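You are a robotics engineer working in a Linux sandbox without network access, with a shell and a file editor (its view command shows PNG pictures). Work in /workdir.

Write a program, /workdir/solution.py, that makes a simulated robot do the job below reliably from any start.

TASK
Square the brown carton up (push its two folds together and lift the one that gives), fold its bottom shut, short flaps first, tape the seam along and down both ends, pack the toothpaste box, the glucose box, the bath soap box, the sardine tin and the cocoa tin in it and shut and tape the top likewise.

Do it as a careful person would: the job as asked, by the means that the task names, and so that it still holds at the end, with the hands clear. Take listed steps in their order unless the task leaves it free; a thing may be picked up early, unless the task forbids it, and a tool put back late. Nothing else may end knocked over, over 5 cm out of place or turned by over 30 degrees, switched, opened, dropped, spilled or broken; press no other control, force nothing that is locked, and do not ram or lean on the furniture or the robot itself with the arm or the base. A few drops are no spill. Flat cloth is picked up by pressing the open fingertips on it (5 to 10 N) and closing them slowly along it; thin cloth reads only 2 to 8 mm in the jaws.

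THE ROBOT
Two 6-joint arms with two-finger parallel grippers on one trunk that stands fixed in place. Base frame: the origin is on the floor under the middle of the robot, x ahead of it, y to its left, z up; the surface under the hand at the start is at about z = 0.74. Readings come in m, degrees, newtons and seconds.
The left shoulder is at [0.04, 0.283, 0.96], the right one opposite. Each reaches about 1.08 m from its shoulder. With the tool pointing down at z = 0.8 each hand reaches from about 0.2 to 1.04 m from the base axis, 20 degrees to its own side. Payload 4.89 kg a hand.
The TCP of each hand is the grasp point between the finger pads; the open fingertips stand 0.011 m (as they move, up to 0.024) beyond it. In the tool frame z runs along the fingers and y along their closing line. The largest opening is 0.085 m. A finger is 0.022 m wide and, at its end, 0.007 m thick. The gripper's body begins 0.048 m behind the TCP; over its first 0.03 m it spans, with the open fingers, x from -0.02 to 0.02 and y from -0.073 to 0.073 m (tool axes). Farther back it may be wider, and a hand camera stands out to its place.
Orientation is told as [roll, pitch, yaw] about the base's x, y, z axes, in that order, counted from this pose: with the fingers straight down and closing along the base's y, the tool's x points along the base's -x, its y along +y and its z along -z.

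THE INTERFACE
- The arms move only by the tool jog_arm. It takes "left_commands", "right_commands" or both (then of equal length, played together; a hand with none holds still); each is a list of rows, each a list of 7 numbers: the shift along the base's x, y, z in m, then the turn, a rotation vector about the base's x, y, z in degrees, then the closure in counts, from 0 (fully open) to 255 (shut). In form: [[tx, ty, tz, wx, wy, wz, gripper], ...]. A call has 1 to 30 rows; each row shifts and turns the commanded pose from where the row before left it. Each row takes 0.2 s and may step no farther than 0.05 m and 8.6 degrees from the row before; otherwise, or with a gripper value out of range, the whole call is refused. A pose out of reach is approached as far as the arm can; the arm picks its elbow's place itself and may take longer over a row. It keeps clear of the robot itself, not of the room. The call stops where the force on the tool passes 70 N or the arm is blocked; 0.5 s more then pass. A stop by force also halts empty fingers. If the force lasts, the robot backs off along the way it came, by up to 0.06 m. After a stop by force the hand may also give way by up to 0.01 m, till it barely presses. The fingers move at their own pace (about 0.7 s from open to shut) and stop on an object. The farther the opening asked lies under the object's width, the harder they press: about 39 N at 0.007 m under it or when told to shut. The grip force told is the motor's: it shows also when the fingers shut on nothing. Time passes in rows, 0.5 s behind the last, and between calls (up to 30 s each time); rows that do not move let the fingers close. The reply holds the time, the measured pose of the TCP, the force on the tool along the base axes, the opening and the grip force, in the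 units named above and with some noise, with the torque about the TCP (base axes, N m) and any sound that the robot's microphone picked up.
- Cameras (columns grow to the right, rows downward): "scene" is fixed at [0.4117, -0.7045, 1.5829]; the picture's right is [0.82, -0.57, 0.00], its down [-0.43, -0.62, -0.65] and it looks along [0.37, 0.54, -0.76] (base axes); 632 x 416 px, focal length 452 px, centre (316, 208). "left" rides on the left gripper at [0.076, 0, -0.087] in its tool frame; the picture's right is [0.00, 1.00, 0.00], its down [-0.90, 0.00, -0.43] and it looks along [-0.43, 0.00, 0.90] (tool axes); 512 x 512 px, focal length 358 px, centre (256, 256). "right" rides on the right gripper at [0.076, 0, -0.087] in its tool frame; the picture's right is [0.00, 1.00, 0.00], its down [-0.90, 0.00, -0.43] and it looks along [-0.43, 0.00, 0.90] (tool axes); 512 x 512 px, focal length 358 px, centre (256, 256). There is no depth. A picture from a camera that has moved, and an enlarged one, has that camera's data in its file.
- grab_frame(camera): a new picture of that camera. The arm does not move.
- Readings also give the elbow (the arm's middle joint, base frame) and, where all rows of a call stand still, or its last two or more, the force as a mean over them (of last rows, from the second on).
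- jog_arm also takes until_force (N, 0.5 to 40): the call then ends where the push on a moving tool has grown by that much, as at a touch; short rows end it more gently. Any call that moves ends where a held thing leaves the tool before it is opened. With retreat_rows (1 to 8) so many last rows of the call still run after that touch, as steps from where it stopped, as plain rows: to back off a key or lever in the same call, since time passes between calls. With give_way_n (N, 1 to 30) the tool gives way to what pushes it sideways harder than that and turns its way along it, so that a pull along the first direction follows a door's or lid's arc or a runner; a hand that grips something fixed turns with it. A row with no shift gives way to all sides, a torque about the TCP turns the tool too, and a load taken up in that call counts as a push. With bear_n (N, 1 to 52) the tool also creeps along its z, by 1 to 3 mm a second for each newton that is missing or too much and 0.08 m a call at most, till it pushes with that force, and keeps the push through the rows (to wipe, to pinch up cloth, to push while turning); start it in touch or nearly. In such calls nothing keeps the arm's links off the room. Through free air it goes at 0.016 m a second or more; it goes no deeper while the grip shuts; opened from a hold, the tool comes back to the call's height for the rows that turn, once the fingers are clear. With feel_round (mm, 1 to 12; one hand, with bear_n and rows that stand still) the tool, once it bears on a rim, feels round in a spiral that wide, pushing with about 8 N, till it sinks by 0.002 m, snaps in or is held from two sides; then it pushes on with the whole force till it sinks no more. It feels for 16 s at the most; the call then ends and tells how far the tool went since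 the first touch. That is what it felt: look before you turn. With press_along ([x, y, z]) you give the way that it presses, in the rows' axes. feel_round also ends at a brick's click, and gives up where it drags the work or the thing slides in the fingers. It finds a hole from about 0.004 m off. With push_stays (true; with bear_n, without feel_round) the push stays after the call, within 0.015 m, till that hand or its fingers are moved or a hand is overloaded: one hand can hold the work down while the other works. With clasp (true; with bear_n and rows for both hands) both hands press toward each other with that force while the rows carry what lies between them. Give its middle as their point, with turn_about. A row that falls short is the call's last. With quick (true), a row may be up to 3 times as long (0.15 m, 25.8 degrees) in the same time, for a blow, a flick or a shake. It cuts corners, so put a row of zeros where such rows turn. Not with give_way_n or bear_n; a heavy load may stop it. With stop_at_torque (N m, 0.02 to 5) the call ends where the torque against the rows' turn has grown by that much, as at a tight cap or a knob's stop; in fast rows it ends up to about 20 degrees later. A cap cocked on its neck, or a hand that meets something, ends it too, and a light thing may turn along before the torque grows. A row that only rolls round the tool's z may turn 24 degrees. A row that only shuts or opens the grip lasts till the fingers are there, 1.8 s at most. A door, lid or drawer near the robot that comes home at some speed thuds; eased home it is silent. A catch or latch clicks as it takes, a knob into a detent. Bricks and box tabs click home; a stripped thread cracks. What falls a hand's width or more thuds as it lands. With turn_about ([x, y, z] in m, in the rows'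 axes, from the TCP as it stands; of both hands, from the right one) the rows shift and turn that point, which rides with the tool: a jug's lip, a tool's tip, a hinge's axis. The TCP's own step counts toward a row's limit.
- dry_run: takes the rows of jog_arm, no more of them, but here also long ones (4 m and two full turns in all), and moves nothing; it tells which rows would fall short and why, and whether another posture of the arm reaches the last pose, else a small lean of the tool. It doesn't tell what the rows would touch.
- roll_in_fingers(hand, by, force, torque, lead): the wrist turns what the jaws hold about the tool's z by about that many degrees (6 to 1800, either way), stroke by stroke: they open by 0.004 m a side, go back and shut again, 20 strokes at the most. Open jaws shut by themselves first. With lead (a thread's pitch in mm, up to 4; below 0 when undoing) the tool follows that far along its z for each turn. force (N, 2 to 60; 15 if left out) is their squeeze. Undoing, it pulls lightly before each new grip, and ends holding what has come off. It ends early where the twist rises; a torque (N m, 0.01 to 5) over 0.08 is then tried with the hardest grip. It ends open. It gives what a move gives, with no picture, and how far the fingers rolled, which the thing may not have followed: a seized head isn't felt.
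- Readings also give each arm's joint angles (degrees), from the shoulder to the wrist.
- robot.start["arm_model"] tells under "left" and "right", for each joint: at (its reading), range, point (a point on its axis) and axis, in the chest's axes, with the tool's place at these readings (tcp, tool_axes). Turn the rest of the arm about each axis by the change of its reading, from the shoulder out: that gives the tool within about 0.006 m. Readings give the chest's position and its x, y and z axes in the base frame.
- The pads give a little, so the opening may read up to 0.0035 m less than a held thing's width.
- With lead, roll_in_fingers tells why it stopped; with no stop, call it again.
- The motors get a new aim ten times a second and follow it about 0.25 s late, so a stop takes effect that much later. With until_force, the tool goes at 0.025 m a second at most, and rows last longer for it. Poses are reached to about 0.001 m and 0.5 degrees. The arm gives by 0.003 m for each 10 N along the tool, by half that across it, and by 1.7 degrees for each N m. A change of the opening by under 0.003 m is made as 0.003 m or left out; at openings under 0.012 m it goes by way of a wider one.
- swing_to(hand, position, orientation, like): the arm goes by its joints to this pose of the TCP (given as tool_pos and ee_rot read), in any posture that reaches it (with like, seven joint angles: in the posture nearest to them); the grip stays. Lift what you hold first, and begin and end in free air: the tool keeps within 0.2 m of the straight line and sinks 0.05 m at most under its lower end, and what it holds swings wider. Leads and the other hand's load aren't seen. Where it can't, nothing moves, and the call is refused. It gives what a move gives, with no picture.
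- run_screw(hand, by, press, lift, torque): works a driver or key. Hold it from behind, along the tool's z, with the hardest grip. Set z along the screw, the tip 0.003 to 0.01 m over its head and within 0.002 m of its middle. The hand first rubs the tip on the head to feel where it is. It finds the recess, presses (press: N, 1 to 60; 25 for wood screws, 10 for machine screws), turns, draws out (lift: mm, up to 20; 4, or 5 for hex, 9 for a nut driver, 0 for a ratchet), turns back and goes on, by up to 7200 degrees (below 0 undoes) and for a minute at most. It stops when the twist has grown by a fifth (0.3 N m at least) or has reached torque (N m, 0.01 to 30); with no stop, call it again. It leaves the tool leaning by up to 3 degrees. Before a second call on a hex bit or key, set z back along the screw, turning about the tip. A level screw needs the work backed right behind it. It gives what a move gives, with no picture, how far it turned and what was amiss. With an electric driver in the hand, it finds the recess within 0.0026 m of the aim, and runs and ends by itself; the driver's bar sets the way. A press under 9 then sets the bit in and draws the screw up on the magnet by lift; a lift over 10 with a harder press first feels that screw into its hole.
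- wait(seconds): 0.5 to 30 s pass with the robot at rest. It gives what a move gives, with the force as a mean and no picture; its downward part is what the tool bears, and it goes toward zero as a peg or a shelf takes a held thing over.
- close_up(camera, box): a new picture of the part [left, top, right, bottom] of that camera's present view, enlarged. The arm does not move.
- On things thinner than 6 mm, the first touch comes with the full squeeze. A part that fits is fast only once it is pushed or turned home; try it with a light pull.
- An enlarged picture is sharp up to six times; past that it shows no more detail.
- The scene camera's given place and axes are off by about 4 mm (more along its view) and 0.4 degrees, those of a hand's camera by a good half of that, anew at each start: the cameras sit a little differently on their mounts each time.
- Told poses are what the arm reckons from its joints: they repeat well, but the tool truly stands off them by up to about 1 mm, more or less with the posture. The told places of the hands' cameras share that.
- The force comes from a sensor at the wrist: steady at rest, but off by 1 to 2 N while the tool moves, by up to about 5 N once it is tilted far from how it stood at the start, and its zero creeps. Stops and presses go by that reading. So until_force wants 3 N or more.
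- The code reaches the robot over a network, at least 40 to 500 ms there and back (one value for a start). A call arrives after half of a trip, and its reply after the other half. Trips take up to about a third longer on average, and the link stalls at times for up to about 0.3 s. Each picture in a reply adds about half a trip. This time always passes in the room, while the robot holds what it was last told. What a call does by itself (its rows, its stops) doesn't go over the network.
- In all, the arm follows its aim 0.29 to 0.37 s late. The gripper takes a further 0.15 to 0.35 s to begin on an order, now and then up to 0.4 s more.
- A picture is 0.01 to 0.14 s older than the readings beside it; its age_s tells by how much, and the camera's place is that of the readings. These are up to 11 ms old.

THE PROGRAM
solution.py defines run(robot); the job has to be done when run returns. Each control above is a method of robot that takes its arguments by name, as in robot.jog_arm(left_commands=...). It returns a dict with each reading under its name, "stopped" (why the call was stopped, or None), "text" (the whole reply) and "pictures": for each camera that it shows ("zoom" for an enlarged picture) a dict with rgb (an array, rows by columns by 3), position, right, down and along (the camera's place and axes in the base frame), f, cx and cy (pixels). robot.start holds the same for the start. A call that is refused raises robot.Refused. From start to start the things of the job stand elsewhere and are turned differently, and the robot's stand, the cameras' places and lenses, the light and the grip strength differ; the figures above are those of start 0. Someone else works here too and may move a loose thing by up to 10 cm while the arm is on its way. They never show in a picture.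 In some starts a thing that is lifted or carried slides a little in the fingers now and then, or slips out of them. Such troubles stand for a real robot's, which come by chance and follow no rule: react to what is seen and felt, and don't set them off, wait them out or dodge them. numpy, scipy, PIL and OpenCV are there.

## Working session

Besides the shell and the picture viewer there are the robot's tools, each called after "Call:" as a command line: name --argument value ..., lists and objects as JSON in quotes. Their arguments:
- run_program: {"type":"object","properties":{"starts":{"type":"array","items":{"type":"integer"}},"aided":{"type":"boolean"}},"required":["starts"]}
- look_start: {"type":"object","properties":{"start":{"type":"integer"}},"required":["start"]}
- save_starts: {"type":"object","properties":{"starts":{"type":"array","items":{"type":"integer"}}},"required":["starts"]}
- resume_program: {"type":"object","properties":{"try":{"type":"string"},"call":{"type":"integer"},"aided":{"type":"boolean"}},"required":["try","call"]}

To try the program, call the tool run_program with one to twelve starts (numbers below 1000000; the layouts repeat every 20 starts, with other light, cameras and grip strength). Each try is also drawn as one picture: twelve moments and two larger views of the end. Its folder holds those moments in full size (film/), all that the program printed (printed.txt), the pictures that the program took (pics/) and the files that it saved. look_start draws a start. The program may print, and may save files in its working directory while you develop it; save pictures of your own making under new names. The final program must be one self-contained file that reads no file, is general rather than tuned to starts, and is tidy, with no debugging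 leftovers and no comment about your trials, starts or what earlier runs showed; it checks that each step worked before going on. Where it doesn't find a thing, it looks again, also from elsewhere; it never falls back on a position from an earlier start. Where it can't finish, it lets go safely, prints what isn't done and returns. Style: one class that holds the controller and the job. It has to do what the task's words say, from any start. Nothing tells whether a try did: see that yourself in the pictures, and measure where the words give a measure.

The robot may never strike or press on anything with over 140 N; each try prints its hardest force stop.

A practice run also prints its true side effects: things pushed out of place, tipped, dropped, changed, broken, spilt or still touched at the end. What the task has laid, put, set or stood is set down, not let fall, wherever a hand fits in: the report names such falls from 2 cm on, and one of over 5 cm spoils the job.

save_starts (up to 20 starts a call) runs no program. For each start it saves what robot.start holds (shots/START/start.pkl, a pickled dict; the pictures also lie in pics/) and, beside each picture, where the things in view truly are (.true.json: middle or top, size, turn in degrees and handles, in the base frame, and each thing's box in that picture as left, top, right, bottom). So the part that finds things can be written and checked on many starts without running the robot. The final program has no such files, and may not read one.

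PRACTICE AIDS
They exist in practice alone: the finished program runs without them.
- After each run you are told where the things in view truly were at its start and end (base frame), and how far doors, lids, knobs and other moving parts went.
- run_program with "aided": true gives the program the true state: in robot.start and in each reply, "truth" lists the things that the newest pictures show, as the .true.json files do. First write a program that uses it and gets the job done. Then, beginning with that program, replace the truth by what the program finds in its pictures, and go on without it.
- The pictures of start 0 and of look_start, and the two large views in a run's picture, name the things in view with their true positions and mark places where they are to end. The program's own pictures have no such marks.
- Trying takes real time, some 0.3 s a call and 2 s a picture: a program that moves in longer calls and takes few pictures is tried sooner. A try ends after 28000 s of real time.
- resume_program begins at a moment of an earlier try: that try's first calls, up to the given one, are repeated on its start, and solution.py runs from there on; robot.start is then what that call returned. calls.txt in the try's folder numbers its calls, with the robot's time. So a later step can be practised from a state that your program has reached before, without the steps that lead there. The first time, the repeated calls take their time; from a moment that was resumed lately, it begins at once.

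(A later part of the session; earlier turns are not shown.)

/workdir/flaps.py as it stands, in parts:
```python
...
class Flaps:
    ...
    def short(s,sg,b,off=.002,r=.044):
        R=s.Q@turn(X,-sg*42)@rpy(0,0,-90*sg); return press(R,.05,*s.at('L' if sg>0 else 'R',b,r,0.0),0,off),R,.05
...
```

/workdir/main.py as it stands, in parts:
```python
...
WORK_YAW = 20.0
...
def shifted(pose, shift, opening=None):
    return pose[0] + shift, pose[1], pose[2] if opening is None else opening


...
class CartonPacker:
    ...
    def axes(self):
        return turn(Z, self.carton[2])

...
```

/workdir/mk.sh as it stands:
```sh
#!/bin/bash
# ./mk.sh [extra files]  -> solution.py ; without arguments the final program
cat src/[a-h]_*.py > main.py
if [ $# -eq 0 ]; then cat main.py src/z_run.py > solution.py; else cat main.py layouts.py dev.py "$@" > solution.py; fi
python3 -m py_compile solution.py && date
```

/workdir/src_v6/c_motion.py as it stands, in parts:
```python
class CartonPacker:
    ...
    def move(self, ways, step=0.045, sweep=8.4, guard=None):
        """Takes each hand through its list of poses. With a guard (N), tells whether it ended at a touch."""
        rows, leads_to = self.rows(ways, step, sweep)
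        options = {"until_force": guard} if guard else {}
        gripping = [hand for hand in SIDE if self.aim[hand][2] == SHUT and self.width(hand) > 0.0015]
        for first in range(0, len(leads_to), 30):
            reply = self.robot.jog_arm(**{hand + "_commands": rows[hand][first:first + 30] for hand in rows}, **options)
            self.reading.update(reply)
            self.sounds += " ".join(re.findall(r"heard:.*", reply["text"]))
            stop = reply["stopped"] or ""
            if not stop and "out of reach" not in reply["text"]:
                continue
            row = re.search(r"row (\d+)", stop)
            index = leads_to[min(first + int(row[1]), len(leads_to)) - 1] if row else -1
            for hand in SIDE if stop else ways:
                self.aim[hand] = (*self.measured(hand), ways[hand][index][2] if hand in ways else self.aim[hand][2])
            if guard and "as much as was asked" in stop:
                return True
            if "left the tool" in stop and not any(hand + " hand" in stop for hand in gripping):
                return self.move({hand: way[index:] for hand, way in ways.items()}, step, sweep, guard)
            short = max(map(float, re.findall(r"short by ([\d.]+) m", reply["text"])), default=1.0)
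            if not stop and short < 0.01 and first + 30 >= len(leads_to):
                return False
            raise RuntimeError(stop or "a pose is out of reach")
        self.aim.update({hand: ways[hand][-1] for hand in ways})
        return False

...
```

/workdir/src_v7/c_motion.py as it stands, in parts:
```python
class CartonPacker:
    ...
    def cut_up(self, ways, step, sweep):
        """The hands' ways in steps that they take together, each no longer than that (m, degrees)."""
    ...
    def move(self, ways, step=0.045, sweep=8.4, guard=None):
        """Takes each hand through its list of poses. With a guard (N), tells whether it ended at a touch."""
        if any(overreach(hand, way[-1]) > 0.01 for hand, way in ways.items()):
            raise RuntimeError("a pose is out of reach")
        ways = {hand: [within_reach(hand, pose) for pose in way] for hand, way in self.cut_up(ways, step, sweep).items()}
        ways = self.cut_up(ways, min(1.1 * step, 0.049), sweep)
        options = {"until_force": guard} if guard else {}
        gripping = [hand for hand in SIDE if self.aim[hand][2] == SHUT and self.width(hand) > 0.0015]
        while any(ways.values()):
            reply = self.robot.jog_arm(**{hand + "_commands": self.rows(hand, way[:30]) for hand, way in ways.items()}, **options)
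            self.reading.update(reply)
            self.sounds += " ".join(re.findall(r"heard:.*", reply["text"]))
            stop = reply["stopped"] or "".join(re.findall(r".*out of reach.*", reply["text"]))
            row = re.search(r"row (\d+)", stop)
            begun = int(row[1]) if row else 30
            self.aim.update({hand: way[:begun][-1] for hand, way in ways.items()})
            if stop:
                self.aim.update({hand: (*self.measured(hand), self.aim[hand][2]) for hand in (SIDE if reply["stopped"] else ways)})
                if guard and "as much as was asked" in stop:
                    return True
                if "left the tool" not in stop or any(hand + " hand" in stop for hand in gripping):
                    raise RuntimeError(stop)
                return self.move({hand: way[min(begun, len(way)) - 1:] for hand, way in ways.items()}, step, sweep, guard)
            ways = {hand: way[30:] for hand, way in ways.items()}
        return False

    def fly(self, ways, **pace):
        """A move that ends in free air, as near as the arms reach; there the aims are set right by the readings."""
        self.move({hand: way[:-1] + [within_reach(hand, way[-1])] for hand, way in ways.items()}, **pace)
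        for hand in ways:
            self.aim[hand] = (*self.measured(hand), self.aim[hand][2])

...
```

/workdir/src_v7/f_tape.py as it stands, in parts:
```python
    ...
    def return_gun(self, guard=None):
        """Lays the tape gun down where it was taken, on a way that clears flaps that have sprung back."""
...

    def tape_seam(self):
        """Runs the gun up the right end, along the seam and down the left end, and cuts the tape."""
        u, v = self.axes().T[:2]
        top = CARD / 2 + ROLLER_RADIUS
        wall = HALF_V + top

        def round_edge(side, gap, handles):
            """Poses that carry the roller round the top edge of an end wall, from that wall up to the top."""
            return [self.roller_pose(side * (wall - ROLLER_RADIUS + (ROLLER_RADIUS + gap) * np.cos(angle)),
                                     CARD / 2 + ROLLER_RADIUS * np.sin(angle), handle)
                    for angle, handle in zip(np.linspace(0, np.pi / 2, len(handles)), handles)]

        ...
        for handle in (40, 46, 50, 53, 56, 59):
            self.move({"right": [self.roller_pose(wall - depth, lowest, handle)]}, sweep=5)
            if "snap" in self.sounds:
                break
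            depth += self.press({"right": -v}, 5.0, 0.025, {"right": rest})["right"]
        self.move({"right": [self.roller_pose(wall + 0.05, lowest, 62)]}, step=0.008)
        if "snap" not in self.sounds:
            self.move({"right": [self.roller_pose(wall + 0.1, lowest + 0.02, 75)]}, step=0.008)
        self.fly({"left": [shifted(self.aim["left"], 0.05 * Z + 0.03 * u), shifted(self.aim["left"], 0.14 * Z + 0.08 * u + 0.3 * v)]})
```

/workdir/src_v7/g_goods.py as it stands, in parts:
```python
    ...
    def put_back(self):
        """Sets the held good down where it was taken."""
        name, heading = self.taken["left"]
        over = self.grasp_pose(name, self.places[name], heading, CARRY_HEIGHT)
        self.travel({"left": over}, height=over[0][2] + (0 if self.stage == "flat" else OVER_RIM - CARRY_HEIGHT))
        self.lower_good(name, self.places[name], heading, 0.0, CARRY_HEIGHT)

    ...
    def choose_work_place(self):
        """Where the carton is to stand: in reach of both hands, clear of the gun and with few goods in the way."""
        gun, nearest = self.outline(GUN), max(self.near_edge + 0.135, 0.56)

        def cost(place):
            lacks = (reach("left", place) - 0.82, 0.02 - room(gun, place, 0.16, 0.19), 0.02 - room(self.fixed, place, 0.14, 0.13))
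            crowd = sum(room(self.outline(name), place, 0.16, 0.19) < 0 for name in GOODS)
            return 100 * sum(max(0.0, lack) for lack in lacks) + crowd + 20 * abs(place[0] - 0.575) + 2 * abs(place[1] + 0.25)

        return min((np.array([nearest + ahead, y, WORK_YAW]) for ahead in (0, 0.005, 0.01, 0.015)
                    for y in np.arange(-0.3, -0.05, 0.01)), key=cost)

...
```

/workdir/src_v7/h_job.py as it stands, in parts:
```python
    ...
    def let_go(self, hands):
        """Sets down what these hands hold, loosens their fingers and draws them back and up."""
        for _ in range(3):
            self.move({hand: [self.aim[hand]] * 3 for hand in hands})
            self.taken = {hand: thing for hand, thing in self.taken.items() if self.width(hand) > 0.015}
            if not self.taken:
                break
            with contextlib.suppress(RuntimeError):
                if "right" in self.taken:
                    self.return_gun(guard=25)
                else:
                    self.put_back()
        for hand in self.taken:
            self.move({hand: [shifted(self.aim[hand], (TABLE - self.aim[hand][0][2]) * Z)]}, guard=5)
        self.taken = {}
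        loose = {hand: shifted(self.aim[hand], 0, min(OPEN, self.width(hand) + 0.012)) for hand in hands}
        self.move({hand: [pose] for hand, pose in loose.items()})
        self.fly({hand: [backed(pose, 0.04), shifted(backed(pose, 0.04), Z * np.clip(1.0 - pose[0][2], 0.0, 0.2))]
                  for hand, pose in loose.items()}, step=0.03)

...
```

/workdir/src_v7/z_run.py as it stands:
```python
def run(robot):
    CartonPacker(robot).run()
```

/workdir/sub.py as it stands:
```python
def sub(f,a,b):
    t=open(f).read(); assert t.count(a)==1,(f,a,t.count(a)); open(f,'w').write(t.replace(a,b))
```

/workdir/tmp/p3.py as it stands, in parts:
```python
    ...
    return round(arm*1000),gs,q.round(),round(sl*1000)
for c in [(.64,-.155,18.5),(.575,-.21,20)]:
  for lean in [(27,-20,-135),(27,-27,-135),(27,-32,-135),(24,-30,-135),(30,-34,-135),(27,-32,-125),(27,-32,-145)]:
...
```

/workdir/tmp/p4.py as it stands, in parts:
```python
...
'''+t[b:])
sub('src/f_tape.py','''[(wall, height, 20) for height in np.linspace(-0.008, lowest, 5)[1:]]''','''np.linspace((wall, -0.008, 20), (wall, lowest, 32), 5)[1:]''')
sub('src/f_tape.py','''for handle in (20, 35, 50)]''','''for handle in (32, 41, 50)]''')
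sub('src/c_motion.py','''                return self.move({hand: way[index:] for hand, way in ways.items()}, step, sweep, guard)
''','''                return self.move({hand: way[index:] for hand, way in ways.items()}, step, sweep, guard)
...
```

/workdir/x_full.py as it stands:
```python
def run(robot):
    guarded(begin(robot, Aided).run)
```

```bash
cd /workdir; sed -i 's/^for c in \[(.64,-.155,18.5),(.575,-.21,20)\]:/for c in [(.645,-.15,y) for y in (18.5,20,22,23,24,26)]+[(.6,-.2,y) for y in (18.5,20,22)]+[(.575,-.21,18.5),(.555,-.235,18.5)]:/; s/  for lean in \[.*/  for lean in [(27,-20,-135)]:/' tmp/p3.py; python3 tmp/p3.py; grep -n WORK_YAW src/*.py; OMP_NUM_THREADS=1 timeout 500 python3 mock.py | grep " t=" | cut -c1-60
```

```text
(0.645, -0.15, 18.5) (27, -20, -135) [27, 17, 7] 39 [27, 19, 21, 33, 27, 23, 25, 17] [ 17.  45.  58.  93.  58. -97.] 104
(0.645, -0.15, 20) (27, -20, -135) [35, 24, 14] 48 [27, 22, 21, 33, 27, 23, 25, 17] [ 17.  44.  60.  95.  58. -95.] 110
(0.645, -0.15, 22) (27, -20, -135) [47, 35, 24] 59 [27, 22, 21, 33, 27, 23, 25, 18] [ 17.  43.  63.  98.  58. -93.] 119
(0.645, -0.15, 23) (27, -20, -135) [52, 41, 29] 64 [27, 22, 21, 33, 27, 24, 25, 19] [ 17.  42.  64.  99.  58. -92.] 124
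(0.645, -0.15, 24) (27, -20, -135) [57, 46, 35] 70 [27, 22, 21, 33, 27, 24, 25, 19] [ 17.  41.  65. 100.  57. -91.] 128
(0.645, -0.15, 26) (27, -20, -135) [69, 56, 44] 82 [27, 22, 21, 33, 27, 25, 25, 21] [ 17.  40.  67. 102.  57. -89.] 137
(0.6, -0.2, 18.5) (27, -20, -135) [54, 42, 31] 67 [27, 22, 21, 33, 27, 24, 25, 19] [ 22.  43.  63.  99.  58. -92.] 120
(0.6, -0.2, 20) (27, -20, -135) [63, 50, 39] 76 [27, 22, 21, 33, 27, 25, 25, 20] [ 22.  42.  65. 100.  57. -90.] 127
(0.6, -0.2, 22) (27, -20, -135) [75, 62, 50] 88 [27, 22, 21, 33, 27, 25, 25, 22] [ 22.  41.  67. 103.  57. -88.] 136
(0.575, -0.21, 18.5) (27, -20, -135) [62, 50, 39] 75 [27, 22, 21, 33, 27, 25, 25, 20] [ 23.  40.  67. 101.  57. -90.] 136
(0.555, -0.235, 18.5) (27, -20, -135) [77, 64, 52] 91 [27, 22, 21, 33, 27, 25, 25, 23] [ 26.  40.  68. 104.  57. -87.] 139
src/a_head.py:42:WORK_YAW = 20.0
src/g_goods.py:43:        wanted = WORK_YAW - 90 * (name == ROUND)
src/g_goods.py:236:        return min((np.array([nearest + ahead, y, WORK_YAW]) for ahead in (0, 0.005, 0.01, 0.015)
0 t=661 calls=276 edge 0.51 work [ 0.645 -0.15 ] bath[0.03 0
1 t=624 calls=259 edge 0.46 work [ 0.59 -0.2 ] flat[-0.02 -0
2 t=638 calls=272 edge 0.36 work [ 0.56 -0.23] coco[-0.005  
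3 t=624 calls=268 edge 0.36 work [ 0.575 -0.21 ] gluc[0.048 
4 t=590 calls=250 edge 0.36 work [ 0.575 -0.21 ] flat[ 0.   
5 t=581 calls=244 edge 0.46 work [ 0.595 -0.2  ]  lifts 2 10
6 t=604 calls=252 edge 0.46 work [ 0.595 -0.2  ] toot-drag[-
7 t=621 calls=260 edge 0.41 work [ 0.575 -0.21 ] gluc[-0.   
8 t=627 calls=265 edge 0.51 work [ 0.64 -0.15] bath[-0.091  
9 t=588 calls=250 edge 0.46 work [ 0.595 -0.2  ] flat[ 0.   
10 t=578 calls=244 edge 0.37 work [ 0.575 -0.21 ]  lifts 5 8
11 t=618 calls=262 edge 0.51 work [ 0.64 -0.15] gluc[0.022 0
12 t=592 calls=250 edge 0.46 work [ 0.595 -0.21 ] flat[ 0.  
13 t=586 calls=247 edge 0.42 work [ 0.575 -0.21 ]  lifts 6 0
14 t=576 calls=244 edge 0.41 work [ 0.56 -0.23]  lifts 5 3 5
15 t=668 calls=284 edge 0.46 work [ 0.595 -0.2  ] sard[-0.00
16 t=585 calls=245 edge 0.36 work [ 0.575 -0.21 ]  lifts 2 0
17 t=599 calls=251 edge 0.36 work [ 0.575 -0.21 ] flat[ 0.  
18 t=651 calls=273 edge 0.46 work [ 0.595 -0.2  ] coco[0.007
19 t=578 calls=245 edge 0.36 work [ 0.575 -0.21 ]  lifts 2 0
```

```bash
cd /workdir; cat > tmp/ed.py <<'E'
import sys; sys.path.insert(0,'.')
from sub import sub
sub('src/g_goods.py','''        """Where the carton is to stand: in reach of both hands, clear of the gun and with few goods in the way."""
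''','''        """Where the carton is to stand: in reach of both hands, clear of the gun and with few goods in the way.

        Far to the left it is turned more, so that the taping wrist stays clear of the left arm.
        """
''')
sub('src/g_goods.py','''np.array([nearest + ahead, y, WORK_YAW]) for ahead in (0, 0.005, 0.01, 0.015)
                    for y in np.arange(-0.3, -0.05, 0.01)), key=cost)''','''np.array([nearest + ahead, y, WORK_YAW + 70 * max(0.0, y + 0.2)])
                    for ahead in (0, 0.005, 0.01, 0.015) for y in np.arange(-0.3, -0.05, 0.01)), key=cost)''')
sub('src/c_motion.py','''        ways = self.cut_up(ways, min(1.1 * step, 0.049), sweep)
        options''','''        options''')
sub('src/c_motion.py','''        while any(ways.values()):
''','''        while any(ways.values()):
            ways = self.cut_up(ways, min(1.1 * step, 0.049), sweep)
''')
sub('src/c_motion.py','''            row = re.search(r"row (\\d+)", stop)
            begun = int(row[1]) if row else 30
''','''            row, short = re.search(r"row (\\d+)", stop), re.search(r"short by ([\\d.]+) m and ([\\d.]+) deg", stop)
            begun = int(row[1]) if row else 30
''')
sub('src/c_motion.py','''                if "left the tool" not in stop or any(hand + " hand" in stop for hand in gripping):
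                    raise RuntimeError(stop)
                return self.move({hand: way[min(begun, len(way)) - 1:] for hand, way in ways.items()}, step, sweep, guard)
            ways = {hand: way[30:] for hand, way in ways.items()}
''','''                if "left the tool" in stop and not any(hand + " hand" in stop for hand in gripping):
                    begun = min(begun, *map(len, ways.values())) - 1
                elif not short or float(short[1]) > 0.01 or float(short[2]) > 4:
                    raise RuntimeError(stop)
            ways = {hand: way[begun:] for hand, way in ways.items()}
''')
sub('src/f_tape.py','''        self.fly({"left": [shifted(self.aim["left"], 0.05 * Z + 0.03 * u), shifted(self.aim["left"], 0.14 * Z + 0.08 * u + 0.3 * v)]})
''','''        self.leave_carton()
''')
sub('src/f_tape.py','''    def tape_seam(self):
        """Runs the gun up the right end, along the seam and down the left end, and cuts the tape."""
        u, v = self.axes().T[:2]
''','''    def leave_carton(self):
        """The left hand lets go of the carton and gets out of the tape gun's way."""
        u, v = self.axes().T[:2]
        self.fly({"left": [shifted(self.aim["left"], 0.05 * Z + 0.03 * u), shifted(self.aim["left"], 0.14 * Z + 0.08 * u + 0.3 * v)]})

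    def tape_seam(self):
        """Runs the gun up the right end, along the seam and down the left end, and cuts the tape."""
        v = self.axes()[:, 1]
''')
sub('src/h_job.py','''        for _ in range(3):
            self.move({hand: [self.aim[hand]] * 3''','''        for attempt in range(3):
            self.move({hand: [self.aim[hand]] * 3''')
sub('src/h_job.py','''                if "right" in self.taken:
                    self.return_gun(guard=25)
                else:
                    self.put_back()
''','''                if "left" in self.taken:
                    self.put_back()
                    continue
                if attempt == 1 and "left" in hands:
                    self.leave_carton()
                self.return_gun(guard=25)
''')
E
python3 tmp/ed.py; ./mk.sh; (OMP_NUM_THREADS=1 timeout 500 python3 mock.py 0 8 11 2 | grep -v "^The carton") 2>&1 | cut -c1-200 | tail -40; sed -n '/def move/,/def fly/p' src/c_motion.py; grep -h -o "out of reach.*" runs/04[25]*/log.txt | cut -c1-200 | sort | uniq -c | sort -rn | head
```

```text
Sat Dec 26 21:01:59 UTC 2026
0 t=661 calls=276 edge 0.51 work [ 0.645 -0.15 ] bath[0.03 0.04] coco[0.145 0.23 ] flat[-0.04   0.04   4.288] sard-drag[-0.106  0.075] lifts 8 23 2 6 0
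8 t=628 calls=265 edge 0.51 work [ 0.64 -0.15] bath[-0.091  0.241] flat[ -0.02    0.04  -13.368] toot-drag[-0.021  0.117] lifts 4 5 9 8 0
11 t=618 calls=262 edge 0.51 work [ 0.64 -0.15] gluc[0.022 0.268] coco[0.173 0.01 ] lifts 7 16 0 13 6
2 t=638 calls=272 edge 0.36 work [ 0.56 -0.23] coco[-0.005  0.083] bath[0.037 0.208] gluc[0.032 0.045] lifts 2 4 3 18 3
bottom shut grip_gun:929 R gun 4 8@0 8@2 8@8 8@11
bottom shut grip_gun:931 R gun 4 2@0 2@2 2@8 2@11
top shut grip_gun:929 R gun 4 8@0 8@2 8@8 8@11
top shut grip_gun:931 R gun 4 2@0 2@2 2@8 2@11
top shut return_gun:1025 R reach 1 3@0
    def move(self, ways, step=0.045, sweep=8.4, guard=None):
        """Takes each hand through its list of poses. With a guard (N), tells whether it ended at a touch."""
        if any(overreach(hand, way[-1]) > 0.01 for hand, way in ways.items()):
            raise RuntimeError("a pose is out of reach")
        ways = {hand: [within_reach(hand, pose) for pose in way] for hand, way in self.cut_up(ways, step, sweep).items()}
        options = {"until_force": guard} if guard else {}
        gripping = [hand for hand in SIDE if self.aim[hand][2] == SHUT and self.width(hand) > 0.0015]
        while any(ways.values()):
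            ways = self.cut_up(ways, min(1.1 * step, 0.049), sweep)
            reply = self.robot.jog_arm(**{hand + "_commands": self.rows(hand, way[:30]) for hand, way in ways.items()}, **options)
            self.reading.update(reply)
            self.sounds += " ".join(re.findall(r"heard:.*", reply["text"]))
            stop = reply["stopped"] or "".join(re.findall(r".*out of reach.*", reply["text"]))
            row, short = re.search(r"row (\d+)", stop), re.search(r"short by ([\d.]+) m and ([\d.]+) deg", stop)
            begun = int(row[1]) if row else 30
            self.aim.update({hand: way[:begun][-1] for hand, way in ways.items()})
            if stop:
                self.aim.update({hand: (*self.measured(hand), self.aim[hand][2]) for hand in (SIDE if reply["stopped"] else ways)})
                if guard and "as much as was asked" in stop:
                    return True
                if "left the tool" in stop and not any(hand + " hand" in stop for hand in gripping):
                    begun = min(begun, *map(len, ways.values())) - 1
                elif not short or float(short[1]) > 0.01 or float(short[2]) > 4:
                    raise RuntimeError(stop)
            ways = {hand: way[begun:] for hand, way in ways.items()}
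        return False

    def fly(self, ways, **pace):
     19 out of reach')
      3 out of reach, approached as far as the arm can: row 1 (row 1: the arm would meet the other arm; short by 0.037 m and 0.0 degrees) bbf=90 C(562,-179,876)y20t90 fbf=90 lbf=90 rbf=90
      2 out of reach, approached as far as the arm can: row 1 (row 1: joint 3 at its end (1 is at the shoulder); short by 0.01 m and 0.0 degrees) C(679,-167,792)y19t90 ltf=90
      1 out of reach, approached as far as the arm can: row 6 (row 6: the arm would meet the other arm; short by 0.004 m and 1.0 degrees) bbf=90 C(562,-179,876)y20t90 fbf=90 lbf=90 rbf=90
      1 out of reach, approached as far as the arm can: row 6 (row 6: the arm would meet the other arm; short by 0.004 m and 1.0 degr
      1 out of reach, approached as far as the arm can: row 5 (row 5: joint 3 at its end (1 is at the shoulder); short by 0.024 m and 0.0 degrees) bbf=90 btf=52 C(657,-175,792)y19t90 fbf=90 ftf=52 lbf=90 ltf=
      1 out of reach, approached as far as the arm can: row 5 (row 5: joint 3 at its end (1 is at the shoulder); short by 0.024 m and 0.0 degrees) bbf=90 btf=52 C(653,-167,792)y19t90 fbf=90 ftf=52 lbf=90 ltf=
      1 out of reach, approached as far as the arm can: row 5 (row 5: joint 3 at its end (1 is at the shoulder); short by 0.024 m and 0.0 degrees) bbf=90 btf=52 C(649,-158,792)y19t90 fbf=90 ftf=52 lbf=90 ltf=
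      1 out of reach, approached as far as the arm can: row 5 (row 5: joint 3 at its end (1 is at the shoulder); short by 0.008 m and 0.0 degrees) C(679,-167,792)y19t90 ltf=90
      1 out of reach, approached as far as the arm can: row 4 (row 4: joint 3 at its end (1 is at the shoulder); short by 0.033 m and 0.0 degrees) bbf=90 btf=90 C(659,-180,792)y20t90 fbf=90 ftf=90 lbf=90 ltf=
```

```bash
cd /workdir; : > layouts.py; ./mk.sh x_full.py
```

```text
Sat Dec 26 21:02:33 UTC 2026
```

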